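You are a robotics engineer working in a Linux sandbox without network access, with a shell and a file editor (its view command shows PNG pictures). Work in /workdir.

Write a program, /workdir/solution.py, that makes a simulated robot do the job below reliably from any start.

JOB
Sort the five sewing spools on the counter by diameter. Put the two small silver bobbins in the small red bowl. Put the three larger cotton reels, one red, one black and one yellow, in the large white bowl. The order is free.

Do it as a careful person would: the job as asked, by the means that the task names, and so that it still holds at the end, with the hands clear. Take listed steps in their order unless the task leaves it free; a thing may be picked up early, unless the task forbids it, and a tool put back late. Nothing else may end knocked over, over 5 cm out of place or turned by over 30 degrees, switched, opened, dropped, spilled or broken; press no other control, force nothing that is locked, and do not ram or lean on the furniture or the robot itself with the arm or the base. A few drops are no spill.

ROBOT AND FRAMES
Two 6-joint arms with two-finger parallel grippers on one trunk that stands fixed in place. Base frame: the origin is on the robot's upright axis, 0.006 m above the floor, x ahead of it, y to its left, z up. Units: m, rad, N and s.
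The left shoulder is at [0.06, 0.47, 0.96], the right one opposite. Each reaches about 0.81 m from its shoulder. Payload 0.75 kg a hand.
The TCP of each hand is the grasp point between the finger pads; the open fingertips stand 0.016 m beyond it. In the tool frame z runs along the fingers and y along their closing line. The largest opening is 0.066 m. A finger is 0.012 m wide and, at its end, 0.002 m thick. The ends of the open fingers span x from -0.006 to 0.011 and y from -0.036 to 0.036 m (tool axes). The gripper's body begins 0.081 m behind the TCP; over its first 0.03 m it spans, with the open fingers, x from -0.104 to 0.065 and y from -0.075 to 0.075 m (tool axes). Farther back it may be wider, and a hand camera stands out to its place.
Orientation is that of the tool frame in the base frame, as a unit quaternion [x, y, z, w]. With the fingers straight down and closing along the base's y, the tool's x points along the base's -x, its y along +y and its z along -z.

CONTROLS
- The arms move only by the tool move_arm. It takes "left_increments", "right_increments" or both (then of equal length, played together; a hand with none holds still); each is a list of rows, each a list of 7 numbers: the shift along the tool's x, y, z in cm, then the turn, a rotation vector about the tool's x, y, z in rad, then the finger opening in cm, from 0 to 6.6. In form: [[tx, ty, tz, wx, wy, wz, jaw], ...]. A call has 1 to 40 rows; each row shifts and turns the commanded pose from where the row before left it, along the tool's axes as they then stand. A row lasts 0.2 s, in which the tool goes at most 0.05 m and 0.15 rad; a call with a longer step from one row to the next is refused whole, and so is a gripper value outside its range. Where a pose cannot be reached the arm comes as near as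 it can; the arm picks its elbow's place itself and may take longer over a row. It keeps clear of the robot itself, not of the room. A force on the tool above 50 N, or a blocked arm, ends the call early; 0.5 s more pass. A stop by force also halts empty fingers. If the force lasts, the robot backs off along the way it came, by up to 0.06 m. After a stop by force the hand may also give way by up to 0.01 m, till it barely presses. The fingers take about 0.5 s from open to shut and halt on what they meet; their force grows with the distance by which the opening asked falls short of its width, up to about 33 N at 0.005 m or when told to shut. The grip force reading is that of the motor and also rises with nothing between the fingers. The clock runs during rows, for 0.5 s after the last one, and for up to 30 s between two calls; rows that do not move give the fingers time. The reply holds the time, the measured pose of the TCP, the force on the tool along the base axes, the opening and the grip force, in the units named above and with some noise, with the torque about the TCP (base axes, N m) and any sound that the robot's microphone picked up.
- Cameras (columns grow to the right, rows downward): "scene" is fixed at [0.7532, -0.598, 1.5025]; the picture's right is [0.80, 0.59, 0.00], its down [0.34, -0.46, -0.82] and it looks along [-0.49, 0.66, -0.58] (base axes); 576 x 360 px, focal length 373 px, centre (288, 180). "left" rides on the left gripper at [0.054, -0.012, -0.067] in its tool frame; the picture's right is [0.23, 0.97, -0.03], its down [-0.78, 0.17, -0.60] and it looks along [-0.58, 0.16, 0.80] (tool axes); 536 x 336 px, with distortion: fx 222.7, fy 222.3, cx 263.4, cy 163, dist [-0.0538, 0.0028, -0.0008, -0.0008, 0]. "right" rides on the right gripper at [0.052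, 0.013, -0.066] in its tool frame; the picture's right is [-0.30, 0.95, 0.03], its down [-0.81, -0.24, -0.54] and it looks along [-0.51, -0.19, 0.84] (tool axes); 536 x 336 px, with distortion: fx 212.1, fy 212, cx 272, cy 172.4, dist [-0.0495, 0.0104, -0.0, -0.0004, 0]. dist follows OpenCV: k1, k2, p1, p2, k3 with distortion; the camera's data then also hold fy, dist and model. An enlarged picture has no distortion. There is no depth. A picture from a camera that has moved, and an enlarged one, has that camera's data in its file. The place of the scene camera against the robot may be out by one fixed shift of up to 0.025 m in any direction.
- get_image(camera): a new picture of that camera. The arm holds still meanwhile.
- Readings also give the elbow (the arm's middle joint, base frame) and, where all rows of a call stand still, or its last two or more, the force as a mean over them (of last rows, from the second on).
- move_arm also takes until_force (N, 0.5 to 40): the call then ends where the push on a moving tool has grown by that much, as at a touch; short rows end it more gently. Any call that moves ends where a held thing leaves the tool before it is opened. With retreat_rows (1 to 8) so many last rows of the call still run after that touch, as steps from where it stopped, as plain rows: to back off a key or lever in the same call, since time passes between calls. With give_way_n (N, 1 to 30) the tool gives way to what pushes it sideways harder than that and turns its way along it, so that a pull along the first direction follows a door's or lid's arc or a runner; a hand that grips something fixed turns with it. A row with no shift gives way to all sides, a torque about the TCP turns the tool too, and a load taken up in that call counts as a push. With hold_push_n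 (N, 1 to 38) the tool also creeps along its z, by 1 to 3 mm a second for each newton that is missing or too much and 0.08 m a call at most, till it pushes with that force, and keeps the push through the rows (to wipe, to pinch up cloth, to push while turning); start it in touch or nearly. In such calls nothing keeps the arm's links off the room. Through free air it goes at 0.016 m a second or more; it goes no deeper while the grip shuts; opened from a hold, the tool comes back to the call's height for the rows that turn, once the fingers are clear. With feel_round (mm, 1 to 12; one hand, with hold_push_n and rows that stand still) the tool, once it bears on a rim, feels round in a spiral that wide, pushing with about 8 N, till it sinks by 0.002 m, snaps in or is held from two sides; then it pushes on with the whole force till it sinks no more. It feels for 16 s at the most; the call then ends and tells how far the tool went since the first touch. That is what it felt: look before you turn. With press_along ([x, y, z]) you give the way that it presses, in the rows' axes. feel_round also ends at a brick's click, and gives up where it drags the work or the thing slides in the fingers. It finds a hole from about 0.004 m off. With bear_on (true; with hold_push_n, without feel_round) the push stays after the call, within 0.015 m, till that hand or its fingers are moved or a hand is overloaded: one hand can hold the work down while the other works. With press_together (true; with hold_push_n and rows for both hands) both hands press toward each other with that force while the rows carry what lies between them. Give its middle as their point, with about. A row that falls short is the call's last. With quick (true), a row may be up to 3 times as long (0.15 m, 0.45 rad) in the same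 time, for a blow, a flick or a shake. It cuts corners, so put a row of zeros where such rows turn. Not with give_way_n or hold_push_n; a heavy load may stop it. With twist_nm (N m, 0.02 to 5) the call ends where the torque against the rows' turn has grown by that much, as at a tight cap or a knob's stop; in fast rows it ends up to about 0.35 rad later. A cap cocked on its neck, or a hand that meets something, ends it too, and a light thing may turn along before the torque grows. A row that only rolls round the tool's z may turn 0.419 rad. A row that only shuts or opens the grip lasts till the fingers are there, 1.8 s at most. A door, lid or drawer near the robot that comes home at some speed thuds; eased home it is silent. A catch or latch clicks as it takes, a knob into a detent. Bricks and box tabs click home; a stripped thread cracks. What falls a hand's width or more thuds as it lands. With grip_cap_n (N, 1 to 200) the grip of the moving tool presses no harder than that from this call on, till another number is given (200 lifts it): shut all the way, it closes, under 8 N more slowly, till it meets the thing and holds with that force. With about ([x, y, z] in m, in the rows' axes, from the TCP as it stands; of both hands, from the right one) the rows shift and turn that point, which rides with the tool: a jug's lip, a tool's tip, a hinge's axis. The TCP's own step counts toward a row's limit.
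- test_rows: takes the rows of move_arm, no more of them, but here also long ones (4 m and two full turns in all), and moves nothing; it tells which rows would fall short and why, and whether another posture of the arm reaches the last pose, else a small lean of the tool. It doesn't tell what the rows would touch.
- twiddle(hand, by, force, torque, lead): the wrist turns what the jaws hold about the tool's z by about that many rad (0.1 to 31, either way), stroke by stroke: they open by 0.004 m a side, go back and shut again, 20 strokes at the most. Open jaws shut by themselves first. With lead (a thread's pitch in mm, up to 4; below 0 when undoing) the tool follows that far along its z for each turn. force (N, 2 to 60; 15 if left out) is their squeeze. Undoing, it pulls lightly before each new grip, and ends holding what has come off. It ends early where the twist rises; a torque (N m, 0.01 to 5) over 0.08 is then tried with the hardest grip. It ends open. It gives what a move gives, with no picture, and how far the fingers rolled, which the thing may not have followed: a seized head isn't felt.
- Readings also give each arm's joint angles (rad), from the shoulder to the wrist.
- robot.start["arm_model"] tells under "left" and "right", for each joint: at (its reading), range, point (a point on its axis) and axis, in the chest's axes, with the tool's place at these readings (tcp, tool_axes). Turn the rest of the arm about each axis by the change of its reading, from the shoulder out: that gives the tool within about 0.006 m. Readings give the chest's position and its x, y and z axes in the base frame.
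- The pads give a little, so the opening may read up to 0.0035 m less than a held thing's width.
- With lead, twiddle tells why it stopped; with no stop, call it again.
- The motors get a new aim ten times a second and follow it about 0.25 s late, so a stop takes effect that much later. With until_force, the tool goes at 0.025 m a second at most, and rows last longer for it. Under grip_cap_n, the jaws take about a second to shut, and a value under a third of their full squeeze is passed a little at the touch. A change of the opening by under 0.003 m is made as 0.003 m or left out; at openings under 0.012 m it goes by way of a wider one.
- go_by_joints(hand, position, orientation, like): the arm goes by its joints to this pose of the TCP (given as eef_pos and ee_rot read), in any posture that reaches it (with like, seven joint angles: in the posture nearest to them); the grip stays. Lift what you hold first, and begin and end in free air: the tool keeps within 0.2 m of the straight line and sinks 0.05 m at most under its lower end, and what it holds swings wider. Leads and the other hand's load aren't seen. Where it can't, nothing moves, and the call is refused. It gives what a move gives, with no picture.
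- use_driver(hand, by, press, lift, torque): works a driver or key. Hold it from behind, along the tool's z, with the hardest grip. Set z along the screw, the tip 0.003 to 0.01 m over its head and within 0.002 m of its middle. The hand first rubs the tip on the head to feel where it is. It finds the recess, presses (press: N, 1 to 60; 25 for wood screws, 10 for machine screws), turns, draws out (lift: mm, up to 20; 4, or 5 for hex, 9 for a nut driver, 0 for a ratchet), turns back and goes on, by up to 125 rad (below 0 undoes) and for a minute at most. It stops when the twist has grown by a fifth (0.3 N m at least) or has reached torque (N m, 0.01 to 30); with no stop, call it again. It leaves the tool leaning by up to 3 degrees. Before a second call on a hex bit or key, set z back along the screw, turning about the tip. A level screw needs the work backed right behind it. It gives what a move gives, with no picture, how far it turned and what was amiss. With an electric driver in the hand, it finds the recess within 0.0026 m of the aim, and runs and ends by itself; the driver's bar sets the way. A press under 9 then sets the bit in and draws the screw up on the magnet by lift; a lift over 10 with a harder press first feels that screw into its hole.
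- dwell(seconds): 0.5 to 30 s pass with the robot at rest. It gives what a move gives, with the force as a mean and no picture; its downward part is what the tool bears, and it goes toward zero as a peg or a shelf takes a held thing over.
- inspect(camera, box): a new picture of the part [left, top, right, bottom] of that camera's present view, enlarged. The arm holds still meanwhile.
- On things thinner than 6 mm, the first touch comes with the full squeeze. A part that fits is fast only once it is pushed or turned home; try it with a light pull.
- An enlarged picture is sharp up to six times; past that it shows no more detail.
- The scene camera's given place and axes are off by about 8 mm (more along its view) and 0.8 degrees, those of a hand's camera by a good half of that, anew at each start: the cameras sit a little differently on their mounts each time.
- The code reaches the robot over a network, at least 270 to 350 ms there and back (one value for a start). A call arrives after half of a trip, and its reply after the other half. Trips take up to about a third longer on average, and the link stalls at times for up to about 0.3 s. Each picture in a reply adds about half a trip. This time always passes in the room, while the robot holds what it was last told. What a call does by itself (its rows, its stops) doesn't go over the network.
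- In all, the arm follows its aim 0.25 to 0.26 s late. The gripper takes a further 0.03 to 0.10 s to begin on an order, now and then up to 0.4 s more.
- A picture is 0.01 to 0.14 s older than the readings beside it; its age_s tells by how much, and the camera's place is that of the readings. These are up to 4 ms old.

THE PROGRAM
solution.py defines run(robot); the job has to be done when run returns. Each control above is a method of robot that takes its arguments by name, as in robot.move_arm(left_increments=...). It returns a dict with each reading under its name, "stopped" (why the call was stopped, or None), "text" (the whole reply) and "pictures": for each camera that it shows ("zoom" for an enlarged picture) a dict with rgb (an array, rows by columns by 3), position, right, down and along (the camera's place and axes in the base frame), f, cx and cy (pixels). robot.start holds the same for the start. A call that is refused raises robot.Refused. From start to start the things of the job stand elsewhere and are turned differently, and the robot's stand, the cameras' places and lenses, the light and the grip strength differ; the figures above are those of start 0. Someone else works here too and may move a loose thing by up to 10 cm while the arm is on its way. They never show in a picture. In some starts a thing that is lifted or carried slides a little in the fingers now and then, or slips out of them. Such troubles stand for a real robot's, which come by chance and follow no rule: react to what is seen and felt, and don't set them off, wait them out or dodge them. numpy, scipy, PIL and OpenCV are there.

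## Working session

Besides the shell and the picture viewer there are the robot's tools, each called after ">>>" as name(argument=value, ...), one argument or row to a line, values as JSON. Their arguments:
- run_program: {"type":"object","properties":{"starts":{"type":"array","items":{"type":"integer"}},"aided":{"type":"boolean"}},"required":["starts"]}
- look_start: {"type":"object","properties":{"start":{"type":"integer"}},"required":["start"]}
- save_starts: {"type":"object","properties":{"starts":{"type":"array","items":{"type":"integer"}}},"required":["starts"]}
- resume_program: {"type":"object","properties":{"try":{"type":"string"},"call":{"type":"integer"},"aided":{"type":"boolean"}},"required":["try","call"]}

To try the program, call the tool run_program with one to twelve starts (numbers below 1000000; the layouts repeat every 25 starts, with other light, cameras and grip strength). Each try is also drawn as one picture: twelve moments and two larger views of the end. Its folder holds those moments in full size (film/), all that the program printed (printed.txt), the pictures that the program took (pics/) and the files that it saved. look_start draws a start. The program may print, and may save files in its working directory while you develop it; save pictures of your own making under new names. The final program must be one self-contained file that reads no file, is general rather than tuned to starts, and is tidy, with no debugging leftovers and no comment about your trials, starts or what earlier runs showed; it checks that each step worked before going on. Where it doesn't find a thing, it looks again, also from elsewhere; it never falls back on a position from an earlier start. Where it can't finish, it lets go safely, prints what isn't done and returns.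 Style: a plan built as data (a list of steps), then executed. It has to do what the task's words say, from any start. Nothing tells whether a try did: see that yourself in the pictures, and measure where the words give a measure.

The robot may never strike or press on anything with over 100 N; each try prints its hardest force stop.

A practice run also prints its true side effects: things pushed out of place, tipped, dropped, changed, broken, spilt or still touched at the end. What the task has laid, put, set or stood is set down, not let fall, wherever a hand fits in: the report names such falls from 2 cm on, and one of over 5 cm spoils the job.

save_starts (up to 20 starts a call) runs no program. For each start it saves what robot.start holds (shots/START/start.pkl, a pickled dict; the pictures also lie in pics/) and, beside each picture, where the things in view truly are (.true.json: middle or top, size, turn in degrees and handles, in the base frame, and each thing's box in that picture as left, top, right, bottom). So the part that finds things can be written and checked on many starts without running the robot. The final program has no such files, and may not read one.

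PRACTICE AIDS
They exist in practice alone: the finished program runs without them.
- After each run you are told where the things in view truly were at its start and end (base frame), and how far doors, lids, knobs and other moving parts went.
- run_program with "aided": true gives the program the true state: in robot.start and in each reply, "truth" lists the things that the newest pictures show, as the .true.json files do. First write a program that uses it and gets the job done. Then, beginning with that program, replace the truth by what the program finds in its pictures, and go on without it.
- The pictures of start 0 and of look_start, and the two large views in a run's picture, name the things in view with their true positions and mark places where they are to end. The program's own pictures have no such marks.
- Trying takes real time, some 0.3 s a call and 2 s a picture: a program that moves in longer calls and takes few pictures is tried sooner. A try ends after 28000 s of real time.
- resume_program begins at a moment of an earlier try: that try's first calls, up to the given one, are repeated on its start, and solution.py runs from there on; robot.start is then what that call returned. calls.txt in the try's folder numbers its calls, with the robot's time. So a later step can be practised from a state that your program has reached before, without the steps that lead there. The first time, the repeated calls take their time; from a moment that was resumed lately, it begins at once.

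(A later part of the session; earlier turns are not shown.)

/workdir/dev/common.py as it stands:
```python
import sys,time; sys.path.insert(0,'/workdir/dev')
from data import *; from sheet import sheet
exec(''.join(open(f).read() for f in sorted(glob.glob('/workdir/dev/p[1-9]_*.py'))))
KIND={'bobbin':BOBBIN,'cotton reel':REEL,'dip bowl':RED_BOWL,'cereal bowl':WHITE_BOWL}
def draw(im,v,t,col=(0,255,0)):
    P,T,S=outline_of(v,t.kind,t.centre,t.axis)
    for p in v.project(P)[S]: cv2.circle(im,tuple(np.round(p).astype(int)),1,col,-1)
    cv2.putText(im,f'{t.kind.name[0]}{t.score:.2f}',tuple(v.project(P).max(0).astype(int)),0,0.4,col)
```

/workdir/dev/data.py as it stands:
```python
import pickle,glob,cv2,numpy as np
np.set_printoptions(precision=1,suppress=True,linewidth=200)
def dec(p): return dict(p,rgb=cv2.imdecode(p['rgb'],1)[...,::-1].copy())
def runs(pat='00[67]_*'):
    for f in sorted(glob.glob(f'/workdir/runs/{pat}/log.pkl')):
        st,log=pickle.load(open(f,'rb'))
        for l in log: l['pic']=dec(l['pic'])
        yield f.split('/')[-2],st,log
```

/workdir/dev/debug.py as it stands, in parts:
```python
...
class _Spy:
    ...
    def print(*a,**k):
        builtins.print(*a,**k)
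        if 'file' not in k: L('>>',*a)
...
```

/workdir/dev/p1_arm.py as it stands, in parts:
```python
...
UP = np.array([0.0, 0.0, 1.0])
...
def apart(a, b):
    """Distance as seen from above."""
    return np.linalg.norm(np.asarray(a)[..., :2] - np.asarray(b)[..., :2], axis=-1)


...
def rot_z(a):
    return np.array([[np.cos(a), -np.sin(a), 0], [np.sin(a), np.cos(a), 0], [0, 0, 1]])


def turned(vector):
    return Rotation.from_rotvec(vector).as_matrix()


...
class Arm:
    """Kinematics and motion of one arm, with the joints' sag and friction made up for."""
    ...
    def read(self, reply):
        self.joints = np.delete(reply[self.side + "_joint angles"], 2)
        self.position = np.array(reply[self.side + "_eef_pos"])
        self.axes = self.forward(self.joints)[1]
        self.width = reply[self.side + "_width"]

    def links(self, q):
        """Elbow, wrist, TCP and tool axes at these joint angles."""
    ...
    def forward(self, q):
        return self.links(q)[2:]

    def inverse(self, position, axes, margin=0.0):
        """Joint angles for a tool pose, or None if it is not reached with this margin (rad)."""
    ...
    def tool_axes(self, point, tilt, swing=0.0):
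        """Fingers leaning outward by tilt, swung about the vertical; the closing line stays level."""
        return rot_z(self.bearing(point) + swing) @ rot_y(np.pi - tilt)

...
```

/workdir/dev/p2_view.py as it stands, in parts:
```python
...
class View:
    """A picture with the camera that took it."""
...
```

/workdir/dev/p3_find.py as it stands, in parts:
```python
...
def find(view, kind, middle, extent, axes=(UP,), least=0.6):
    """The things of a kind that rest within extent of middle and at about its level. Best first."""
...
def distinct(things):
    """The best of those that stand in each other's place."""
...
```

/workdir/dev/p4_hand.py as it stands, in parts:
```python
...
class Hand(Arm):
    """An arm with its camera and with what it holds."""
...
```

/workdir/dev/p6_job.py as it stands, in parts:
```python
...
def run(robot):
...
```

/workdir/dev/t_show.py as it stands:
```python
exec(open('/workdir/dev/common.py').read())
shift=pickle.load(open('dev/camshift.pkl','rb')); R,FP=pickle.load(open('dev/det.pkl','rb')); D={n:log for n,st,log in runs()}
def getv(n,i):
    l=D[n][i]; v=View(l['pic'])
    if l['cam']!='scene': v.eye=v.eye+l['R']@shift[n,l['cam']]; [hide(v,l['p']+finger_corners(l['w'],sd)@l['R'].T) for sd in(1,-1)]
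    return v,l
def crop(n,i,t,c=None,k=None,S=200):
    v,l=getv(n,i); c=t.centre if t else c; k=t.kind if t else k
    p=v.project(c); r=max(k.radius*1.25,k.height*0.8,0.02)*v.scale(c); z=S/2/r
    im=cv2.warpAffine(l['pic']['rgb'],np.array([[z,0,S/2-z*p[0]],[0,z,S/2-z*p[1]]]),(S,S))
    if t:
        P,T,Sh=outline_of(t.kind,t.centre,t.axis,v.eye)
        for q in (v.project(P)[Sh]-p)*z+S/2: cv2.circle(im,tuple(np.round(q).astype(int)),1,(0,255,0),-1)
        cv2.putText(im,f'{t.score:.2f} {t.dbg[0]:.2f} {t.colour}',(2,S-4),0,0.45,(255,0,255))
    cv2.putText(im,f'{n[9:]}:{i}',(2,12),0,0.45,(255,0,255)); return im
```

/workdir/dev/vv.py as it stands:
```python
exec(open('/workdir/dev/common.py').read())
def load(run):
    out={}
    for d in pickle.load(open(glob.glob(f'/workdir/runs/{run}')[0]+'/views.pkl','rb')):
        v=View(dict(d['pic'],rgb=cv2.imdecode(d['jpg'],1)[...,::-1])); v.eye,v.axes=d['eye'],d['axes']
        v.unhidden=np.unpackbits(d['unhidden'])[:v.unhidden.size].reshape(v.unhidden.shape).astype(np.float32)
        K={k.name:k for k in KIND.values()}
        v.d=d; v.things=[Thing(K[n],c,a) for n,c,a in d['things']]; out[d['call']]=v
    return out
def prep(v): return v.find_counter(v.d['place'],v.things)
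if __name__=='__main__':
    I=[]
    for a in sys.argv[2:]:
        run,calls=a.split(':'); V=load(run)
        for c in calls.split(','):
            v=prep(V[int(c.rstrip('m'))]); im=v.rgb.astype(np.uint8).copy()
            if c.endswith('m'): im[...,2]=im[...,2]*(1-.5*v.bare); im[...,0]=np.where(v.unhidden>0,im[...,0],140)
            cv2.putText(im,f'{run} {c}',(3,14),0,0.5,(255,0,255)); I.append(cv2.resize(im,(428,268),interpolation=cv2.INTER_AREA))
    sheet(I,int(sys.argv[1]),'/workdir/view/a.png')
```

```bash
cd /workdir && cut -c1-230 runs/019_start79/log.txt | sed -n 1,150p
```

```text
[0 0s] SURVEY None None None None
[6 7s]   scene: whi [553.  30. 941.] s0.96  | red [ 488. -422.  932.] s0.93  | cot [ 538. -130.  936.] s0.92  | bob [ 460. -130.  918.] s0.73  | bob [ 444. -249.  918.] s0.68  | cot [ 689. -171.  936.] s0.90  | cot [ 610. -234.  9
[6 7s] CHECK_BOWL right red [ 488. -422.  932.] s0.9 None None
[10 22s]   seen red [ 487. -406.  940.] s0.97 err[ 2.  -4.7 -0.5] t0 level 919.0 skew [-2.   1.2 -0. ]
[11 22s]   in bowl: 
[11 22s] CHECK_BOWL left whi [553.  30. 941.] s0.96 e None None
[16 36s]   seen whi [546.  41. 948.] s0.98 err[-1.8  5.7 -1.3] t0 level 918.2 skew [ 0.7 -1.4 -0.1]
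[17 36s]   in bowl: 
[17 36s] LOOK_OVER right None None [ 0.5 -0.2  0.9]
[20 50s]   known: whi [546.  41. 948.] s0.98 err[-1.8  5.7 -1.3] t0 | red [ 487. -406.  940.] s0.97 err[ 2.  -4.7 -0.5] t0 | cot [ 538. -130.  936.] s0.92 err[  5.1 -12.5  -8.1] t0 | bob [ 464. -117.  924.] s0.84 err[ 6.5  3.  -1.
[20 50s] PICK right cot [ 538. -130.  936.] s0.9 left None
[23 55s]   seen cot [ 532. -111.  944.] s0.94 err[-0.6  6.2  0.3] t0 level 920.0 skew [-3.3  2.4  0.1]
[23 55s]   grasp tilt 10 swing 10 open 53 cost 0.07 at [ 534. -110.  961.]
[26 62s]   seen cot [ 532. -109.  944.] s0.94 err[-0.9  8.1  0.4] t0 level 920.4 skew [-3.7  2.1  0.1]
[28 68s]   settled [-0.6  0.8 -1.3] [-0.3  0.1  0.2]
[30 72s]   took 25.9 [ 4.8 -0.  16.5]
[30 72s] SET_DOWN right cot [ 532. -109.  944.] s0.9 left None
[30 72s]   release tilt 10 swing -30 open 35 cost 3.31 at [478. -54. 962.]
[32 78s]   carried at 169.0 w 25.9
[33 78s]   held: true - thought (tool) [  0.2 -10.7   2.3] tilt 9 thought 12
[33 78s]   release tilt 10 swing 0 open 35 cost 2.83 at [482. -46. 962.]
[34 83s]   carried at 121.6 w 25.9
[35 83s]   held: true - thought (tool) [ 5.  -8.9  0.5] tilt 5 thought 6
[35 83s]   release tilt 10 swing 0 open 35 cost 2.75 at [482. -46. 962.]
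[36 86s]   carried at 99.2 w 25.9
[38 90s]   settled [-0.2 -0.2 -1. ] [ 0.3  0.1 -0.2]
[41 96s] PICK left cot [480. -48. 944.] s0.94 e None None
[46 107s]   seen cot [482. -53. 940.] s0.94 err[-1.1  4.4 -4.1] t0 level 916.5 skew [ 1.2 -1.8 -0.2]
[46 107s]   grasp tilt 50 swing 40 open 43 cost 2.74 at [482. -53. 955.]
[49 115s]   seen cot [491. -45. 942.] s0.94 err[ 7.8 11.6 -2.1] t0 level 917.9 skew [-0.6 -0.2 -4. ]
[49 115s]   grasp tilt 60 swing 40 open 43 cost 7.71 at [490. -45. 957.]
[52 126s]   seen cot [499. -48. 941.] s0.94 err[16.3  9.2 -2.6] t0 level 917.3 skew [ 1.2  1.2 -2.6]
[52 126s]   grasp tilt 40 swing -30 open 53 cost 16.80 at [499. -48. 958.]
[56 138s]   seen cot [483. -51. 941.] s0.94 err[ 0.2  6.  -3. ] t0 level 916.9 skew [ 0.6 -0.8  0. ]
[56 138s]   grasp tilt 45 swing 30 open 43 cost 5.84 at [483. -51. 957.]
[61 149s]   seen cot [490. -48. 940.] s0.94 err[ 6.8  9.5 -3.8] t0 level 916.7 skew [ 1.1 -0.1 -2.6]
[63 158s]   settled [ 0.5 -0.1  0.3] [0.2 0.2 0. ]
[65 162s]   took 25.9 [14.2  0.  11.1]
[65 162s] PUT left cot [490. -48. 940.] s0.94 e None None
[65 162s]   release tilt 37 swing 15 open 35 cost 0.93 at [578.  40. 968.]
[67 167s]   carried at 130.3 w 25.9
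[68 167s]   held: true - thought (tool) [-3.  -8.3 -3.3] tilt 7 thought 8
[69 167s]   seen whi [550.  43. 946.] s0.98 err[ 1.9  8.1 -3.4] t0 level 916.3 skew [ 1.2 -0.8 -1.1]
[69 167s]   release tilt 37 swing 15 open 35 cost 0.94 at [575.  37. 968.]
[71 177s]   carried at 107.1 w 25.9
[72 179s]   settled [0.6 0.8 0.4] [-0.1 -0.2  0.1]
[75 185s] CHECK_BOWL left whi [550.  43. 946.] s0.98 e None None
[79 189s]   seen whi [545.  40. 947.] s0.98 err[-3.2  5.4 -2. ] t0 level 916.6 skew [ 1.  -1.6 -0.5]
[80 189s]   in bowl: cot [564.  38. 946.] s0.94 err[-0.5  3.8 -5.4] t0
[80 189s] PICK right cot [ 589. -212.  941.] s0.9 left None
[84 203s]   seen cot [ 603. -215.  945.] s0.96 err[-0.4  3.9  1.3] t0 level 920.5 skew [-3.7  2.5  0. ]
[84 203s]   grasp tilt 15 swing 0 open 53 cost 0.14 at [ 604. -214.  962.]
[87 208s]   seen cot [ 602. -213.  946.] s0.96 err[-0.5  6.3  1.7] t0 level 920.8 skew [-3.8  2.5 -0.3]
[89 214s]   settled [-0.4  0.5  0.5] [ 0. -0.  0.]
[91 218s]   took 25.9 [ 3.7 -0.  11. ]
[91 218s] SET_DOWN right cot [ 602. -213.  946.] s0.9 left None
[91 218s]   release tilt 15 swing 60 open 35 cost 3.13 at [468. -54. 958.]
[93 224s]   carried at 116.5 w 25.9
[94 224s]   held: true - thought (tool) [ 8.5  0.8 -5.6] tilt 4 thought 0
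[94 224s]   release tilt 15 swing 60 open 35 cost 3.13 at [468. -54. 958.]
[95 228s]   carried at 90.6 w 25.9
[96 231s]   settled [ 0.5 -0.5 -0.2] [-0.1 -0.2  0.2]
[99 238s] PICK left cot [468. -55. 946.] s0.96 e None None
[104 250s]   seen cot [470. -52. 941.] s0.97 err[-0.4  5.2 -3.1] t0 level 916.7 skew [ 1.  -1.7 -0.5]
[104 250s]   grasp tilt 35 swing 20 open 43 cost 3.57 at [470. -52. 958.]
[108 257s]   seen cot [476. -49. 941.] s0.97 err[ 5.5  7.6 -3.4] t0 level 916.6 skew [ 0.5 -1.3 -2.7]
[110 266s]   settled [0.2 0.2 1.6] [ 0.2  0.1 -0. ]
[112 269s]   took 25.9 [12.3 -0.  14.5]
[112 269s] PUT left cot [476. -49. 941.] s0.97 e None None
[112 269s]   release tilt 35 swing 0 open 35 cost 2.83 at [539.  59. 968.]
[114 274s]   carried at 131.5 w 25.9
[115 274s]   held: true - thought (tool) [-3.1 -7.1 -2.5] tilt 1 thought 0
[116 274s]   seen whi [548.  41. 946.] s0.98 err[ 0.5  5.9 -2.6] t0 level 916.8 skew [ 0.9 -1.7 -0.9]
[116 274s]   release tilt 35 swing 0 open 35 cost 2.83 at [543.  60. 968.]
[118 282s]   carried at 107.9 w 25.9
[119 285s]   settled [ 0.2  0.6 -0.6] [ 0.1  0.2 -0. ]
[122 291s] CHECK_BOWL left whi [548.  41. 946.] s0.98 e None None
[126 295s]   seen whi [546.  42. 946.] s0.98 err[-1.6  5.5 -2.8] t0 level 916.8 skew [ 0.9 -1.7 -0.9]
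[127 295s]   in bowl: cot [563.  40. 946.] s0.94 err[-0.7  4.5 -5.2] t0 | cot [538.  62. 946.] s0.97 err[-0.   5.3 -4.5] t0
[127 295s] PICK right cot [ 680. -151.  944.] s0.9 left None
[131 308s]   seen cot [ 675. -151.  947.] s0.94 err[-5.4  7.4  3.1] t0 level 921.1 skew [-3.8  2.8 -0.3]
[131 308s]   grasp tilt 50 swing -30 open 43 cost 13.60 at [ 675. -151.  962.]
[134 314s]   seen cot [ 673. -140.  954.] s0.94 err[-7.4 17.8  9.8] t0 level 929.2 skew [-3.1  4.  -1.1]
[134 314s]   grasp tilt 50 swing -30 open 53 cost 5.73 at [ 673. -140.  969.]
[137 323s]   seen cot [ 672. -140.  953.] s0.94 err[-8.2 18.1  9.1] t0 level 929.0 skew [-2.7  5.  -0.9]
[139 332s]   settled [-0.  -0.5  0.1] [ 0.2 -0.   0.3]
[141 336s]   took 25.9 [12.1  0.   8.9]
[141 336s] SET_DOWN right cot [ 672. -140.  953.] s0.9 left None
[141 336s]   release tilt 50 swing 60 open 35 cost 3.56 at [468. -53. 969.]
[143 346s]   carried at 162.4 w 25.9
[144 346s]   held: true - thought (tool) [ -4.5  -2.5 -12.6] tilt 7 thought 1
[144 346s]   release tilt 50 swing 60 open 35 cost 3.56 at [468. -53. 969.]
[145 350s]   carried at 96.4 w 25.9
[147 354s]   settled [-0.3  0.5 -0.9] [0.1 0.  0. ]
[150 360s] PICK left cot [468. -54. 953.] s0.94 e None None
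[156 374s] >> Step pick failed: the cotton reel is not where it was thought to be.
[156 374s] PICK right cot [ 649. -132.  943.] s0.7 None None
[161 390s] >> Step pick failed: the cotton reel is not where it was thought to be.
[161 390s] LOOK_OVER right None None [ 0.6 -0.1  0.9]
[163 402s]   known: whi [534.  18. 958.] s0.98 err[-13.8 -17.7   9.5] t0 | red [ 487. -406.  940.] s0.97 err[ 2.  -4.7 -0.5] t0 | bob [ 451. -110.  923.] s0.93 err[-6.9 10.1 -3.4] t0 | bob [ 448. -221.  922.] s0.90 err[ 4.6 13.2 -
[163 402s] SURVEY None None None None
[167 410s]   scene: whi [534.  18. 958.] s0.98  | red [ 487. -406.  940.] s0.97  | bob [ 457. -108.  935.] s0.93  | bob [ 441. -224.  935.] s0.90  | cot(lying) [463.  -6. 944.] s0.91 
[167 410s] PICK left cot(lying) [463.  -6. 944.]  None None
[170 423s]   seen cot(lying) [462. -14. 931.] s0.96 err[-1.7  5.1 -4.4] t90 level 916.5 skew [ 0.9 -1.7 -0.9]
[170 423s]   grasp tilt 45 swing 66 open 66 cost 11.70 at [460. -14. 937.]
[174 436s]   seen cot(lying) [472.  -9. 934.] s0.96 err[ 7.7 10.3 -0.7] t90 level 918.8 skew [-0.6 -0.4 -3.5]
[174 436s]   grasp tilt 25 swing -23 open 53 cost 18.05 at [472.  -8. 941.]
[179 460s]   seen cot(lying) [466. -12. 933.] s0.96 err[ 1.6  6.5 -2.4] t90 level 917.1 skew [-0.1 -0.5 -0.4]
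[182 474s]   settled [ 1.6 -2.   8.6] [-1.  -1.9 -1.2]
[185 483s] >> Step pick failed: the left hand missed the cotton reel.
[185 483s] PICK left cot(lying) [466. -12. 933.]  None None
[190 489s]   seen cot(lying) [463. -14. 931.] s0.96 err[ 1.4  5.4 -4.1] t90 level 916.6 skew [ 0.7 -1.7 -1. ]
[190 489s]   grasp tilt 25 swing -20 open 53 cost 20.32 at [463. -13. 938.]
[194 504s]   seen cot(lying) [464. -14. 933.] s0.96 err[ 1.9  5.1 -2.3] t90 level 917.5 skew [ 0.5 -1.4 -0.4]
[197 518s]   settled [ 1.5 -2.2  9.6] [-1.3 -1.7 -0.5]
[200 527s] >> Step pick failed: the left hand missed the cotton reel.
[200 527s] PICK left cot(lying) [464. -14. 933.]  None None
[205 533s]   seen cot(lying) [460. -14. 931.] s0.96 err[ 1.   5.5 -3.8] t90 level 916.9 skew [ 0.6 -1.9 -1.2]
[205 533s]   grasp tilt 45 swing -15 open 53 cost 20.64 at [459. -12. 937.]
[209 548s]   seen cot(lying) [461. -17. 931.] s0.96 err[ 1.7  2.3 -3.7] t90 level 917.4 skew [ 0.5 -1.6 -0.1]
[212 562s]   settled [ 0.3  0.7 -0.8] [ 0.1  0.3 -0.1]
[214 566s]   took 26.3 [ 4.  -0.   7.6]
[214 566s] PUT left cot(lying) [461. -17. 931.]  None None
[214 566s]   release tilt 45 swing 0 open 35 cost 11.69 at [524.  -2. 949.]
[216 571s]   carried at 137.9 w 26.3
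[217 571s]   held: true - thought (tool) [-3.9 -6.1 -3. ] tilt 90 thought 89
[219 571s]   seen whi [578. -14. 944.] s0.98 err[-1.6  1.4 -5.5] t0 level 917.0 skew [ 0.6 -2.  -0.9]
[219 571s]   release tilt 45 swing 15 open 35 cost 13.41 at [561. -28. 949.]
[220 580s]   carried at 136.3 w 26.3
[221 580s]   held: true - thought (tool) [-0.8 -9.7 -4.5] tilt 90 thought 89
[222 580s]   seen whi [584. -11. 943.] s0.98 err[ 3.8  4.  -6.3] t0 level 916.4 skew [ 1.8 -1.5 -1. ]
[222 580s]   release tilt 45 swing 0 open 35 cost 13.39 at [567. -25. 948.]
[223 588s]   carried at 135.3 w 26.1
[224 588s]   held: true - thought (tool) [-3.2 -6.8 -3.2] tilt 90 thought 89
[225 588s]   seen whi [581.  -9. 946.] s0.98 err[ 0.9  6.  -3.2] t0 level 917.2 skew [ 0.4 -2.3 -0.6]
[225 588s]   release tilt 45 swing 0 open 35 cost 11.39 at [565. -23. 949.]
[227 599s]   carried at 93.6 w 26.1
[229 603s]   settled [ 0.6 -0.9  9.2] [-1.3 -0.7  0.2]
[233 610s] CHECK_BOWL left whi [581.  -9. 946.] s0.98 e None None
[238 617s]   seen whi [570. -12. 946.] s0.98 err[-0.7  5.1 -3.3] t0 level 917.0 skew [ 0.3 -2.2 -0.7]
[239 617s]   in bowl: cot [592. -23. 946.] s0.94 err[ 0.2  3.9 -5. ] t0 | cot(lying) [577.   6. 937.] s0.97 err[ 1.9  3.9 -5.3] t89 | cot(lying) [548. -21. 948.] s0.96 err[-8.5 12.8  5.5] t90
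[239 617s] PICK right bob [ 441. -224.  935.] s0.9 None None
[243 632s]   seen bob [ 443. -229.  925.] s0.95 err[-0.3  4.7 -1.4] t0 level 920.9 skew [-3.9  2.7 -0.5]
[243 632s]   grasp tilt 15 swing 90 open 44 cost 1.39 at [ 443. -229.  938.]
[247 647s]   seen bob [ 445. -235.  920.] s0.95 err[ 2.2 -0.6 -6.1] t0 level 914.2 skew [-0.9  0.3  0.2]
[249 659s]   settled [ 0.4 -0.2 -0.1] [-0.1  0.2  0.1]
[251 664s]   took 19.6 [ 3.1  0.  13. ]
[251 664s] PUT right bob [ 445. -235.  920.] s0.9 None None
[251 664s]   release tilt 15 swing 0 open 27 cost 1.76 at [ 496. -394.  942.]
[253 672s]   carried at 147.6 w 19.6
```

```bash
cd /workdir && cat dev/fitj2.py | head -70; cat dev/jd.py | head -40; cat runs/019_start79/pics/000_left.json | head -c 600
```

```text
import sys; sys.path.insert(0,'/workdir/dev')
from jd import *; from plot import *
DD=[]
for run in ['005_start5','005_start4','005_start9']:
    st,_=pickle.load(open(f'/workdir/runs/{run}/log.pkl','rb')); D=load(run)
    for h in SH:
        d=D[h]; p0=np.array(st[h+'_eef_pos']); q=d['q']; qc=d['qc']
        W=np.array([.002,.017,.008,.0015,.004,.003]); u=np.zeros(6); U=[]; prev=ik(h,p0,Ry(np.pi))
        for c in qc: u=np.clip(u+(c-prev)/W,-1,1); prev=c; U.append(u)
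        U=np.array(U); A=[];b=[]
        for k in range(len(q)):
            p,R=fk(h,qc[k]); pm,Rm=fk(h,q[k]); J=jac(h,q[k]); g=np.sin(q[k,1]+OFF)*0.3+0.15*np.sin(q[k,1]+q[k,2])
            e=np.r_[d['p'][k]-p,Rot.from_matrix(Rm@R.T).as_rotvec()]
            G=np.eye(6); G[:3,3:]=np.cross(np.eye(3),p-p0).T
            tl=np.hypot(*R[:2,2])
            M=np.c_[G,-J*U[k],J[:,1]*g,-J[:,1]*g*U[k,1],J[:,2],J[:,4]*tl]
            w=np.array([1,1,1,.3,.3,.3]); A.append(M*w[:,None]); b.append(e*w)
        A=np.vstack(A);b=np.concatenate(b)
        for cols in (list(range(16)),[0,1,2]+list(range(6,16))):
            x=np.linalg.lstsq(A[:,cols],b,rcond=None)[0]; r=((b-A[:,cols]@x).reshape(-1,6)/w)*1000
            print(run,h,(x*1000).round(1),'rms',r.std(0).round(1))
        DD.append((r,d))
P=[]
for j in range(6): P.append(panel([(np.arange(120),r[:,j]) for r,d in DD],f'r{j} vs k'))
for j in range(6): P.append(panel([(d['q'][:,5],r[:,j]) for r,d in DD],f'r{j} vs q5'))
sheet(P,6,'view/b.png')
import sys; sys.path.insert(0,'/workdir/dev')
from kin import *; import pickle
np.set_printoptions(precision=3,suppress=True,linewidth=200)
def load(run):
    st,log=pickle.load(open(f'/workdir/runs/{run}/log.pkl','rb')); D={}
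    for h in SH:
        qc=np.array([l[0][h][-1] for l in log]); q=np.array([q6(l[1][h+'_joint angles']) for l in log])
        tau=np.array([jac(h,a).T@np.r_[l[1].get(h+'_mean force',l[1][h+'_contact_force']),l[1][h+'_wrist_torque']] for a,l in zip(q,log)])
        late=np.array([q6(l[2][h+'_joint angles'])-q6(l[1][h+'_joint angles']) for l in log if l[2]])
        D[h]=dict(qc=qc,q=q,tau=tau,late=late,p=np.array([l[1][h+'_eef_pos'] for l in log]))
    return D
{"position": [0.2573, 0.4534, 1.2287], "right": [-0.3346, 0.9409, -0.0515], "down": [0.7336, 0.2945, 0.6124], "along": [0.5914, 0.1672, -0.7889], "f": 220.1, "cx": 280.1, "cy": 166.4, "fy": 220.1, "dist": [-0.0424, -0.0046, 0.0013, 0.0006, 0], "model": "radial", "age_s": 0.036}
```

```bash
cd /workdir && cat dev/t_err.py; echo ------; cat dev/t_rel.py | head -50
```

```text
exec(open('/workdir/dev/t_show.py').read())
G={}
for r in R:
    l=D[r[0]][r[1]]
    if l['cam']!='scene' and r[5] and r[5].score>0.7: G.setdefault((r[0],l['cam']),[]).append((r,l,getv(r[0],r[1])[0].eye))
names=list(KIND); keys=list(G)
def one(k,x,sc):
    out=[]
    for r,l,eye in G[k]:
        E=turned(l['R']@x[3:]); c=eye+(r[5].centre-eye)*(1+sc[names.index(r[3])+4*('zoom' in r[2])]); d=l['p']+x[:3]+E@(c-l['p'])-r[4]; s=unit(c-eye)
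        out.append((d*1000,d@s*1000,np.linalg.norm(c-eye),np.degrees(E@r[5].axis)[:2],r,s))
    return out
def res(z):
    return np.concatenate([np.concatenate([(o[0]-0.5*o[1]*o[5])/(1+5*o[2]) for o in one(k,z[8+6*i:14+6*i],z[:8])]+[z[8+6*i:14+6*i]/[.005,.005,.005,.05,.05,.05]]) for i,k in enumerate(keys)]+[z[:8]/0.05])
f=least_squares(res,np.zeros(8+6*len(keys)),loss='soft_l1',x_scale=0.01); print('range bias %',dict(zip(names*2,zip((f.x[:4]*100).round(1).tolist(),(f.x[4:8]*100).round(1).tolist()))))
X=f.x[8:].reshape(-1,6); print(np.c_[X[:,:3]*1000,np.degrees(X[:,3:])].T.round().astype(int))
O=sum([one(k,X[i],f.x[:8]) for i,k in enumerate(keys)],[])
for name in names:
    for tag in('high','highzoom','lowzoom'):
        L=[o for o in O if o[4][3]==name and o[4][2]==tag]
        if L: print(name,tag,len(L),'xyz rms',np.std([o[0] for o in L],0),'range',np.std([o[1] for o in L]).round(1),'max',np.abs([o[1] for o in L]).max().round(1),'axis rms',np.sqrt(np.mean(np.square([o[3] for o in L]))).round(1),'pred',np.degrees(np.sqrt(np.mean([o[4][5].covariance[3,3] for o in L]))).round(1),np.sqrt(np.mean([o[4][5].covariance[2,2] for o in L])).round(4))
------
exec(open('/workdir/dev/common.py').read())
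class R: start=pickle.load(open('/workdir/shots/0/start.pkl','rb'))
job=Job(R); h=job.hands[0]; lv=0.91
def clear(P,things):
    out=[]
    for t in things:
        r=apart(P,t.centre); z=P[:,2]-lv
        if t.kind.inside:
            pr=np.array(t.kind.inside+((t.kind.radius,t.kind.height),)); pr=np.vstack([np.linspace(a,b,20) for a,b in zip(pr,pr[1:])])
            d=np.hypot(r[:,None]-pr[:,0],z[:,None]-pr[:,1]).min(1)*np.where((z<np.interp(r,*pr.T))&(r<t.kind.radius),-1,1)
        else:
            a,b=r-t.kind.radius,P[:,2]-t.top[2]; d=np.where((a<0)&(b<0),np.maximum(a,b),np.hypot(np.maximum(a,0),np.maximum(b,0)))
        out.append(round(d.min()*1000))
    return out
for kind,cases in((REEL,[(.4,0),(.5,15),(.5,35),(.58,15),(.62,25),(.66,30),(.7,40),(.72,45),(.5,45)]),(BOBBIN,[(.3,0),(.4,10),(.5,5),(.5,25),(.58,15),(.63,25),(.68,35)])):
  for d,tl in cases:
    bk=BOWL_FOR[kind]; b=Thing(bk,np.r_[(h.shoulder+d*rot_z(-.7)[:,0])[:2],lv+bk.height/2],UP); T=[b]; s=f'{kind.name[:3]} d{d} t{tl}:'
    for i in range(kind.count):
        sp=Thing(kind,np.r_[.4,0,lv+kind.height/2],UP); ax=h.tool_axes(sp.centre,np.radians(tl)); p=grasp_position(sp,ax,lv)
        h.held=replace(sp,centre=ax.T@(sp.centre-p),axis=ax.T@UP); h.held_width=0.026 if kind is REEL else 0.02; h.grasp_tilt=np.radians(tl)
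        ter=Terrain(np.r_[b.centre[:2],lv],T,[],None); t0=time.time(); m=plan_release(h,job.places_in(b,h),ter,None); t0=time.time()-t0
        if m is None: s+=' None'; break
        c=m.position+m.axes@h.held.centre; o=rot_z(.7)@(c-b.centre)
        s+=f" | r{np.hypot(*o[:2])*1000:.0f}@{np.degrees(np.arctan2(o[1],o[0])):.0f} z{(c[2]-kind.height/2-lv-.007)*1000:.0f} t{np.degrees(tilt_of(m.axes)):.0f} s{np.degrees(np.arctan2(-m.axes[0,1],m.axes[1,1])+.7):.0f} c{m.cost:.1f} {clear(m.position+gripper_points(m.opening)@m.axes.T,T)}"
        T.append(Thing(kind,np.r_[c[:2],lv+.007+kind.height/2],UP))
    print(s,round(t0,1))
```

>>> save_starts(
  starts=[55,64,65,66,67,68,69,70,72,73,74,75,78,79,82,83,85,87,97],
)

```text
shots/55: start.pkl, pics/000_scene.true.json, pics/000_right.true.json, pics/000_left.true.json
shots/64: start.pkl, pics/000_scene.true.json, pics/000_right.true.json, pics/000_left.true.json
shots/65: start.pkl, pics/000_scene.true.json, pics/000_right.true.json, pics/000_left.true.json
shots/66: start.pkl, pics/000_scene.true.json, pics/000_right.true.json, pics/000_left.true.json
shots/67: start.pkl, pics/000_scene.true.json, pics/000_right.true.json, pics/000_left.true.json
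shots/68: start.pkl, pics/000_scene.true.json, pics/000_right.true.json, pics/000_left.true.json
shots/69: start.pkl, pics/000_scene.true.json, pics/000_right.true.json, pics/000_left.true.json
shots/70: start.pkl, pics/000_scene.true.json, pics/000_right.true.json, pics/000_left.true.json
shots/72: start.pkl, pics/000_scene.true.json, pics/000_right.true.json, pics/000_left.true.json
shots/73: start.pkl, pics/000_scene.true.json, pics/000_right.true.json, pics/000_left.true.json
shots/74: start.pkl, pics/000_scene.true.json, pics/000_right.true.json, pics/000_left.true.json
shots/75: start.pkl, pics/000_scene.true.json, pics/000_right.true.json, pics/000_left.true.json
shots/78: start.pkl, pics/000_scene.true.json, pics/000_right.true.json, pics/000_left.true.json
shots/79: start.pkl, pics/000_scene.true.json, pics/000_right.true.json, pics/000_left.true.json
shots/82: start.pkl, pics/000_scene.true.json, pics/000_right.true.json, pics/000_left.true.json
shots/83: start.pkl, pics/000_scene.true.json, pics/000_right.true.json, pics/000_left.true.json
shots/85: start.pkl, pics/000_scene.true.json, pics/000_right.true.json, pics/000_left.true.json
shots/87: start.pkl, pics/000_scene.true.json, pics/000_right.true.json, pics/000_left.true.json
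shots/97: start.pkl, pics/000_scene.true.json, pics/000_right.true.json, pics/000_left.true.json
```

```bash
cd /workdir && cat > dev/sight.py <<'E'
exec(open('/workdir/dev/vv.py').read().split("if __name")[0])
from multiprocessing import Pool
import os
class R: pass
def do(run):
    r=R(); r.start=pickle.load(open(f"/workdir/shots/{run.split('start')[1]}/start.pkl",'rb'))
    H=[Hand(r,k) for k in('left','right')]; out=[]; last=None
    for c,v in load(run).items():
        by=v.d['by']
        if 'close_up' not in by: continue
        g=View(dict(v.d['pic'],rgb=np.ones((4,4,3))))
        k=[t for t in v.things if apart(t.centre,v.d['place'])<1e-6]
        if not k: continue
        k=k[0].kind; prep(v); F=[]
        for dz in (0,-1,1,-2,2):
            if not F or F[0].score<.86: F=distinct(F+find(v,k,v.d['place']+dz*.007*UP,.03,least=.6))
        T=[u for u in v.d['truth'] if KIND.get(u['name']) is k]
        if not F or not T: continue
        f=F[0]; u=min(T,key=lambda u:apart(u['centre'],f.centre))
        if apart(u['centre'],f.centre)>.035 or 2<u['tilt']<178: continue
        best=None
        for h in H:
            A=g.axes@h.mount[1].T; U,_,Vt=np.linalg.svd(A); A=U@Vt; p=g.eye-A@h.mount[0]; At=v.axes@h.mount[1].T
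            sh=At.T@(v.eye-p)-h.mount[0]; q=h.inverse(p,A)
            if q is None: continue
            e=np.linalg.norm(sh-(h.shifts[0] if h.shifts else 0))*0+abs(At[2,1])+abs(v.size[0]/v.size[1]-h.first_view.size[0]/h.first_view.size[1])
            if best is None or e<best[0]: best=(e,h.side,q,p,A,At.T@(f.centre-p),At.T@f.axis,At.T@(v.eye-p))
        if best: out.append(dict(zip('e side q p A loc ax eye'.split(),best),call=c,kind=k.name,true=np.array(u['centre']),doubt=f.doubt,held='carry' in by,score=f.score,used=f.centre))
    return run,out
if __name__=='__main__':
    RR=[f.split('/')[-2] for p in sys.argv[1:] for f in sorted(glob.glob(f'/workdir/runs/{p}/views.pkl'))]
    with Pool(2) as p: O=dict(p.map(do,RR,1))
    pickle.dump(O,open('/workdir/dev/sight.pkl','wb'))
    for k,o in O.items(): print(k,len(o),''.join(x['side'][0] for x in o),round(max(x['e'] for x in o),3))
E
time python3 dev/sight.py '01[3-9]_*'
```

```text
Shell command timed out.
Tool interaction exceeded 880.0 seconds.
```

```bash

```

```text
(no output)
```

```bash
cd /workdir && pkill -f sight.py; sleep 1; free -m | head -2; sed -i 's/    return run,out/    print(run,len(out),flush=True); return run,out/' dev/sight.py && python3 - <<'E'
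s=open('/workdir/dev/sight.py').read()
s=s.replace("    for c,v in load(run).items():\n","    VV=load(run)\n    for c in list(VV):\n        v=VV.pop(c)\n")
open('/workdir/dev/sight.py','w').write(s)
E
(OMP_NUM_THREADS=1 OPENBLAS_NUM_THREADS=1 timeout 1500 python3 dev/sight.py '01[3-9]_*' > /tmp/sight.txt 2>&1 &) ; sleep 150; cat /tmp/sight.txt; free -m | head -2
```

```text
               total        used        free      shared  buff/cache   available
Mem:            3984         273        3808          13          53        3711
013_start11 24
013_start13 25
013_start2 25
013_start6 23
013_start29 30
013_start9 36
014_start14 34
014_start17 28
014_start16 32
015_start20 29
015_start22 26
014_start19 21
015_start23 29
016_start16 33
016_start17 16
016_start24 19
017_start64 26
017_start65 27
017_start66 26
017_start67 24
016_start19 14
017_start68 26
017_start69 28
018_start55 31
018_start65 27
018_start70 28
018_start72 33
018_start73 26
018_start74 30
019_start75 30
019_start78 26
               total        used        free      shared  buff/cache   available
Mem:            3984        1469        2204          13         531        2515
```

```bash
cd /workdir && sleep 30; tail -38 /tmp/sight.txt | head -12; cat > dev/fitm.py <<'E'
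exec(open('/workdir/dev/common.py').read())
O=pickle.load(open('/workdir/dev/sight.pkl','rb'))
class R: start=pickle.load(open('/workdir/shots/0/start.pkl','rb'))
AR={k:Arm(R,k) for k in('left','right')}
G={(r,s):[x for x in o if x['side']==s] for r,o in O.items() for s in AR}; G={k:g for k,g in G.items() if len(g)>=8}
def pose(m,a,s,x):
    p,A,q=s['p'],s['A'],s['q']
    if m=='skew': return p+x[3:6],A@turned(x[:3])
    p0=a.forward(q)[0]; p1,A1=a.forward(q+x[6:12])
    if m=='joint': return p+p1-p0+x[3:6],A1@turned(x[:3])
    if m=='jointtool': return p+p1-p0+A@x[3:6],A1@turned(x[:3])
    if m=='skewtool': return p+A@x[3:6],A@turned(x[:3])
SIG=np.r_[[.05]*3,[.01]*3,[.03]*6]
def err(m,k,x):
    E=[]
    for s in G[k]:
        p,A=pose(m,AR[k[1]],s,x); E.append(np.r_[1000*(p+A@s['loc']-s['true']),np.degrees((A@s['ax'])[:2])*.01/(.01+1.5*s['doubt'][3:5])]*(0.5 if 'bowl' in s['kind'] else 1))
    return np.array(E)
if __name__=='__main__':
  for m in('skew','skewtool','joint','jointtool'):
    X=[];E=[]
    for k in G:
        x=least_squares(lambda z:np.r_[err(m,k,z*SIG).ravel(),z],np.zeros(12),loss='soft_l1').x*SIG; X.append(x); E.append(err(m,k,x))
    E=np.vstack(E); X=np.array(X); print(m,'rms',np.sqrt((E**2).mean(0)).round(2).tolist(),'99%',np.percentile(np.abs(E),99,axis=0))
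    S=np.r_[[57.3]*3,[1000]*3,[57.3]*6]; print('  mean',X.mean(0)*S,'\n  std ',X.std(0)*S)
E
time timeout 500 python3 dev/fitm.py
```

```text
019_start97 29
013_start11 24 rllllllllllllllllllrrrrr 0.024
013_start13 25 rllllllllllrrllllrrrrrrrr 0.027
013_start2 25 rlllllllllllllrrrrllrrrrr 0.026
013_start29 30 rlrrrrrrrrrrrrrrrrrrrrrrrrrrrr 0.027
013_start6 23 rlllllllllllllrrrrrrrrr 0.026
013_start9 36 rlrrllllllllllllllllllllrrrrrllrrrrr 0.062
014_start14 34 rlllllllllllllllllrrllllllrrrrrrrr 0.028
014_start16 32 rllllllllllllllllllllllrrllrrrrr 0.026
014_start17 28 rllllllllllllllllllllrrrrrrr 0.026
014_start19 21 rllllllllllllllllllll 0.024
015_start20 29 rlllllllrlllllllllllllllllllr 0.025
skew rms [1.96, 1.93, 1.75, 0.43, 0.5] 99% [7.4 9.4 8.5 1.8 2.2]
  mean [-0.1  0.1  0.3 -0.8 -0.6  0.2  0.   0.   0.   0.   0.   0. ] 
  std  [2.4 1.4 2.9 2.1 3.5 2.  0.  0.  0.  0.  0.  0. ]
skewtool rms [2.13, 1.78, 1.7, 0.43, 0.43] 99% [8.9 7.  7.6 1.8 1.6]
  mean [-0.1  0.2  0.3  0.3 -0.4 -0.4  0.   0.   0.   0.   0.   0. ] 
  std  [2.7 1.1 2.8 2.2 4.2 1.9 0.  0.  0.  0.  0.  0. ]
joint rms [1.06, 0.73, 0.73, 0.31, 0.28] 99% [4.3 2.  2.3 1.4 1.1]
  mean [-0.   0.3  0.3 -0.   0.4 -0.2  0.1 -0.1  0.1  0.1 -0.2  0. ] 
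  std  [0.5 0.5 1.5 4.5 2.2 3.5 0.7 0.5 0.4 2.  1.2 0.4]
jointtool rms [1.09, 0.94, 0.82, 0.3, 0.28] 99% [3.1 3.6 2.5 1.4 1.1]
  mean [ 0.   0.3  0.3 -0.1  0.2 -0.6  0.1 -0.1  0.3 -0.  -0.2  0. ] 
  std  [0.7 0.6 1.5 1.3 1.9 2.  0.7 0.5 0.7 1.9 1.1 0.4]
real	0m29.900s
user	0m30.032s
sys	0m0.044s
```

```bash
cd /workdir && cat > dev/fitm2.py <<'E'
exec(open('/workdir/dev/fitm.py').read().split("def pose")[0])
# per-run: joint offsets + camera turn; shared: systematic terms
def feats(a,s):
    q=s['q']; p,A=s['p'],s['A']; c=p+A@s['loc']; ax=A@s['ax']; p0,A0=a.forward(q); J=[]
    for i in range(6):
        p1,A1=a.forward(q+1e-5*np.eye(6)[i]); J.append(np.r_[(p1+A1@s['loc']-p0-A0@s['loc']),((A1-A0)@s['ax'])[:2]]/1e-5)
    for i in range(3): J.append(np.r_[np.cross(A[:,i],c-p),np.cross(A[:,i],ax)[:2]])
    for i in range(3): J.append(np.r_[A[:,i],0,0])
    for i in range(3): J.append(np.eye(5)[i])
    e,w,t,_=a.links(q); lev=a.upper*np.sin(q[1]+a.crank)+a.fore/2*np.sin(q[1]+q[2])
    g=lambda i:-(a.forward(q+1e-5*np.eye(6)[i])[0]-p0)[2]/1e-5
    ray=np.r_[A@(s['loc']-s['eye']),0,0]
    Sh=[J[1]*lev,J[1],J[2],J[3]*g(3),J[4]*g(4),J[4],J[9],J[10],J[11],J[7]]+[ray*(s['kind']==k.name) for k in KIND.values()]
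    W=np.r_[[1000]*3,57.3*2*.01/(.01+1.5*s['doubt'][3:5])]*(0.5 if 'bowl' in s['kind'] else 1)
    return np.array(J).T*W[:,None],np.array(Sh).T*W[:,None],-np.r_[c-s['true'],ax[:2]]*W
D={k:[np.concatenate(z) for z in zip(*[feats(AR[k[1]],s) for s in g])] for k,g in G.items()}
def fit(sig,shared=1):
    y=np.zeros(14)
    P={k:np.linalg.inv(J.T@J+np.diag(.5/sig**2))@J.T for k,(J,S,b) in D.items()}
    if shared:
        M=sum(S.T@(S-J@P[k]@S) for k,(J,S,b) in D.items()); r=sum(S.T@(b-J@P[k]@b) for k,(J,S,b) in D.items()); y=np.linalg.solve(M+np.eye(14)*100,r)
    X=np.array([P[k]@(b-S@y) for k,(J,S,b) in D.items()]); E=np.concatenate([J@x+S@y-b for x,(J,S,b) in zip(X,D.values())]).reshape(-1,5)
    U=np.r_[[57.3]*9,[1000]*6]
    print('rms',np.sqrt((E**2).mean(0)).round(2).tolist(),'99%',np.percentile(np.abs(E),99,axis=0),'\n  shared',y*1000,'\n  mean',X.mean(0)*U,'\n  std',X.std(0)*U,'\n  max',np.abs(X).max(0)*U)
    return X*U
fit(np.r_[[.03]*6,[1e-6]*9],0); fit(np.r_[[.03]*6,[1e-6]*9]); X=fit(np.r_[[.03]*6,[.006]*3,[1e-6]*6]); fit(np.r_[[.03]*6,[.006]*3,[.001]*3,[1e-6]*3]);fit(np.r_[[.03]*6,[.006]*3,[.001]*3,[.003]*3])
print(np.corrcoef(X[:,:6].T))
print(np.abs([1000*(AR[k[1]].forward(s['q'])[0]-s['p']) for k in G for s in G[k]]).max(0))
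E
time timeout 500 python3 dev/fitm2.py
```

```text
rms [1.21, 1.07, 0.88, 0.76, 0.61] 99% [3.9 4.  2.6 3.2 2.4] 
  shared [0. 0. 0. 0. 0. 0. 0. 0. 0. 0. 0. 0. 0. 0.] 
  mean [ 0.  -0.2  0.2  0.1  0.   0.2  0.   0.   0.   0.   0.  -0.  -0.   0.   0. ] 
  std [0.9 0.6 0.9 2.2 1.2 1.9 0.  0.  0.  0.  0.  0.  0.  0.  0. ] 
  max [1.9 2.4 3.3 4.6 2.8 5.1 0.  0.  0.  0.  0.  0.  0.  0.  0. ]
rms [1.12, 1.02, 0.73, 0.66, 0.57] 99% [3.4 3.6 2.3 2.8 2.1] 
  shared [ 3.9 -1.1  3.4 29.4 -1.5 -2.8 -0.4  0.3 -1.9  6.1 -2.9 -1.3  0.8 11.9] 
  mean [-0.  -0.   0.   0.1 -0.   0.2  0.   0.   0.  -0.   0.  -0.  -0.   0.  -0. ] 
  std [0.9 0.6 0.8 2.2 1.2 1.8 0.  0.  0.  0.  0.  0.  0.  0.  0. ] 
  max [1.9 2.3 3.1 4.6 2.9 5.  0.  0.  0.  0.  0.  0.  0.  0.  0. ]
rms [1.08, 0.99, 0.71, 0.57, 0.54] 99% [3.4 3.8 2.3 2.7 2.1] 
  shared [ 1.7  0.3  2.5 28.4 -3.3 -0.8 -0.6  0.3 -1.9  3.9 -2.9 -1.4  0.6 11.5] 
  mean [ 0.   0.   0.   0.1 -0.   0.2  0.   0.   0.  -0.   0.  -0.  -0.   0.  -0. ] 
  std [0.9 0.6 0.8 2.1 1.1 1.8 0.3 0.4 0.1 0.  0.  0.  0.  0.  0. ] 
  max [1.9 2.1 2.8 4.7 2.4 4.9 0.7 1.9 0.2 0.  0.  0.  0.  0.  0. ]
rms [0.98, 0.9, 0.72, 0.54, 0.51] 99% [3.3 3.3 2.3 2.5 2. ] 
  shared [ 2.4 -0.3  2.4 27.2 -7.3 -1.4 -0.5  0.2 -1.6  5.  -4.  -1.9 -0.7 10.6] 
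  mean [ 0.  -0.   0.   0.1 -0.   0.2  0.   0.   0.  -0.   0.  -0.  -0.   0.  -0. ] 
  std [0.8 0.5 0.7 2.1 1.1 1.8 0.3 0.4 0.1 1.  0.9 1.1 0.  0.  0. ] 
  max [2.  1.9 2.6 4.7 2.6 4.9 0.6 1.6 0.2 3.4 3.8 5.1 0.  0.  0. ]
rms [0.86, 0.63, 0.6, 0.52, 0.48] 99% [3.7 2.  1.8 2.6 1.8] 
  shared [-2.3  3.7  0.   3.  -8.5 -3.3 -0.5  0.  -1.7  6.9 -5.1 -2.7 -2.4 10.2] 
  mean [-0.   0.   0.   0.1 -0.   0.2  0.   0.   0.  -0.   0.  -0.  -1.  -0.1  0.1] 
  std [0.7 0.4 0.5 2.2 1.2 1.8 0.2 0.3 0.1 0.7 0.8 0.9 3.9 2.  1.9] 
  max [ 1.6  1.   1.8  4.6  2.7  5.   0.6  1.1  0.2  3.3  3.5  5.1 10.   6.6  7.2]
[[ 1.   0.2 -0.  -0.9 -0.4  0.1]
 [ 0.2  1.  -1.  -0.4  0.8 -0. ]
 [-0.  -1.   1.   0.3 -0.8 -0.1]
 [-0.9 -0.4  0.3  1.   0.1 -0. ]
 [-0.4  0.8 -0.8  0.1  1.  -0.1]
 [ 0.1 -0.  -0.1 -0.  -0.1  1. ]]
[0.4 0.3 0.4]
real	0m0.977s
user	0m1.121s
sys	0m0.048s
```

```bash
cd /workdir && cat > /tmp/t.py <<'E'
exec(open('/workdir/dev/fitm2.py').read().split("fit(np.r_[[.03]*6,[1e-6]*9],0)")[0])
X=fit(np.r_[[.03]*6,[.006]*3,[.001]*3,[.005]*3]); print(np.corrcoef(X[:,[0,1,2,3,4,5,12,13,14]].T))
for side in AR:
    I=[i for i,k in enumerate(D) if k[1]==side]; print(side,len(I)); print(np.corrcoef(X[I][:,[0,1,2,3,4,5,12,13,14]].T)[[0,3,6,7]])
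for d in(.3,.4,.5,.6,.7):
  for z in (.93,1.05,1.15):
   for tl in(0,20,40):
    E=[]
    for k,x in zip(D,X):
        a=AR[k[1]]; p=np.r_[(a.shoulder+d*rot_z(a.sign*.7)[:,0])[:2],z]; q=a.inverse(p,a.tool_axes(p,np.radians(tl)))
        if q is None: break
        E.append((1000*(a.forward(q+np.radians(x[:6]))[0]-p)+x[12:])@rot_z(a.sign*.7))
    else: print(d,z,tl,np.std(E,0))
E
timeout 300 python3 /tmp/t.py
```

```text
rms [0.85, 0.63, 0.6, 0.52, 0.48] 99% [3.8 2.  1.7 2.6 1.8] 
  shared [-3.3  4.6 -0.4  1.9 -6.9 -3.7 -0.5 -0.  -1.6  7.1 -5.3 -2.8 -2.6 10.1] 
  mean [-0.1  0.  -0.   0.1 -0.   0.2  0.   0.   0.  -0.  -0.  -0.  -1.3 -0.2  0.3] 
  std [0.7 0.4 0.5 2.2 1.2 1.8 0.2 0.3 0.1 0.6 0.8 0.9 4.3 2.2 2.5] 
  max [ 1.5  1.   2.   4.6  2.8  5.   0.7  1.   0.2  3.4  3.5  5.2 10.4  6.7  8.3]
[[ 1.   0.3 -0.1 -1.  -0.1  0.1 -0.1  0.3  0.1]
 [ 0.3  1.  -0.7 -0.4  0.1  0.2 -0.2  0.3  0.3]
 [-0.1 -0.7  1.   0.1 -0.1 -0.3  0.3 -0.2  0.4]
 [-1.  -0.4  0.1  1.   0.  -0.1  0.1 -0.3 -0.1]
 [-0.1  0.1 -0.1  0.   1.  -0.1  0.9 -0.2  0. ]
 [ 0.1  0.2 -0.3 -0.1 -0.1  1.  -0.2  0.1 -0. ]
 [-0.1 -0.2  0.3  0.1  0.9 -0.2  1.  -0.2  0.2]
 [ 0.3  0.3 -0.2 -0.3 -0.2  0.1 -0.2  1.  -0.1]
 [ 0.1  0.3  0.4 -0.1  0.  -0.   0.2 -0.1  1. ]]
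left 34
[[ 1.   0.1 -0.  -0.9 -0.1  0.1  0.  -0.5 -0. ]
 [-0.9 -0.1 -0.   1.  -0.1  0.  -0.1  0.7 -0. ]
 [ 0.  -0.   0.2 -0.1  0.9  0.   1.  -0.2  0.2]
 [-0.5 -0.1 -0.1  0.7 -0.2 -0.  -0.2  1.  -0.3]]
right 30
[[ 1.   0.6 -0.2 -1.  -0.1  0.1 -0.1  0.9  0.2]
 [-1.  -0.6  0.2  1.   0.1 -0.1  0.2 -0.9 -0.2]
 [-0.1 -0.3  0.5  0.2  0.9 -0.4  1.  -0.3  0.2]
 [ 0.9  0.6 -0.3 -0.9 -0.1  0.3 -0.3  1.   0.1]]
0.3 0.93 0 [2.6 3.4 1.4]
0.3 0.93 20 [2.5 2.9 2.1]
0.3 0.93 40 [2.4 4.3 3.2]
0.3 1.05 0 [2.4 3.9 1.5]
0.3 1.05 20 [2.2 3.5 2.3]
0.3 1.05 40 [2.  2.9 3.4]
0.3 1.15 0 [2.4 3.8 1.5]
0.3 1.15 20 [2.3 3.9 2.2]
0.3 1.15 40 [2.1 3.4 3.4]
0.4 0.93 0 [2.5 3.1 1.3]
0.4 0.93 20 [2.5 3.2 2. ]
0.4 0.93 40 [2.4 5.4 3. ]
0.4 1.05 0 [2.3 3.3 1.3]
0.4 1.05 20 [2.3 3.1 2.1]
0.4 1.05 40 [2.1 3.3 3.2]
0.4 1.15 0 [2.3 3.1 1.3]
0.4 1.15 20 [2.3 3.3 2. ]
0.4 1.15 40 [2.1 3.  3.2]
0.5 0.93 0 [2.2 3.1 1.5]
0.5 0.93 20 [2.3 3.5 2. ]
0.5 0.93 40 [2.2 5.9 3.1]
0.5 1.05 0 [2.1 3.1 1.5]
0.5 1.05 20 [2.1 3.1 2.1]
0.5 1.05 40 [2.1 4.  3.2]
0.5 1.15 20 [2.2 3.1 2.1]
0.5 1.15 40 [2.1 3.2 3.2]
0.6 0.93 20 [1.9 3.7 2.3]
0.6 0.93 40 [1.9 6.  3.2]
0.6 1.05 20 [1.9 3.3 2.3]
0.6 1.05 40 [1.9 4.3 3.3]
0.6 1.15 40 [2.  3.5 3.3]
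0.7 0.93 40 [1.5 5.4 3.5]
```

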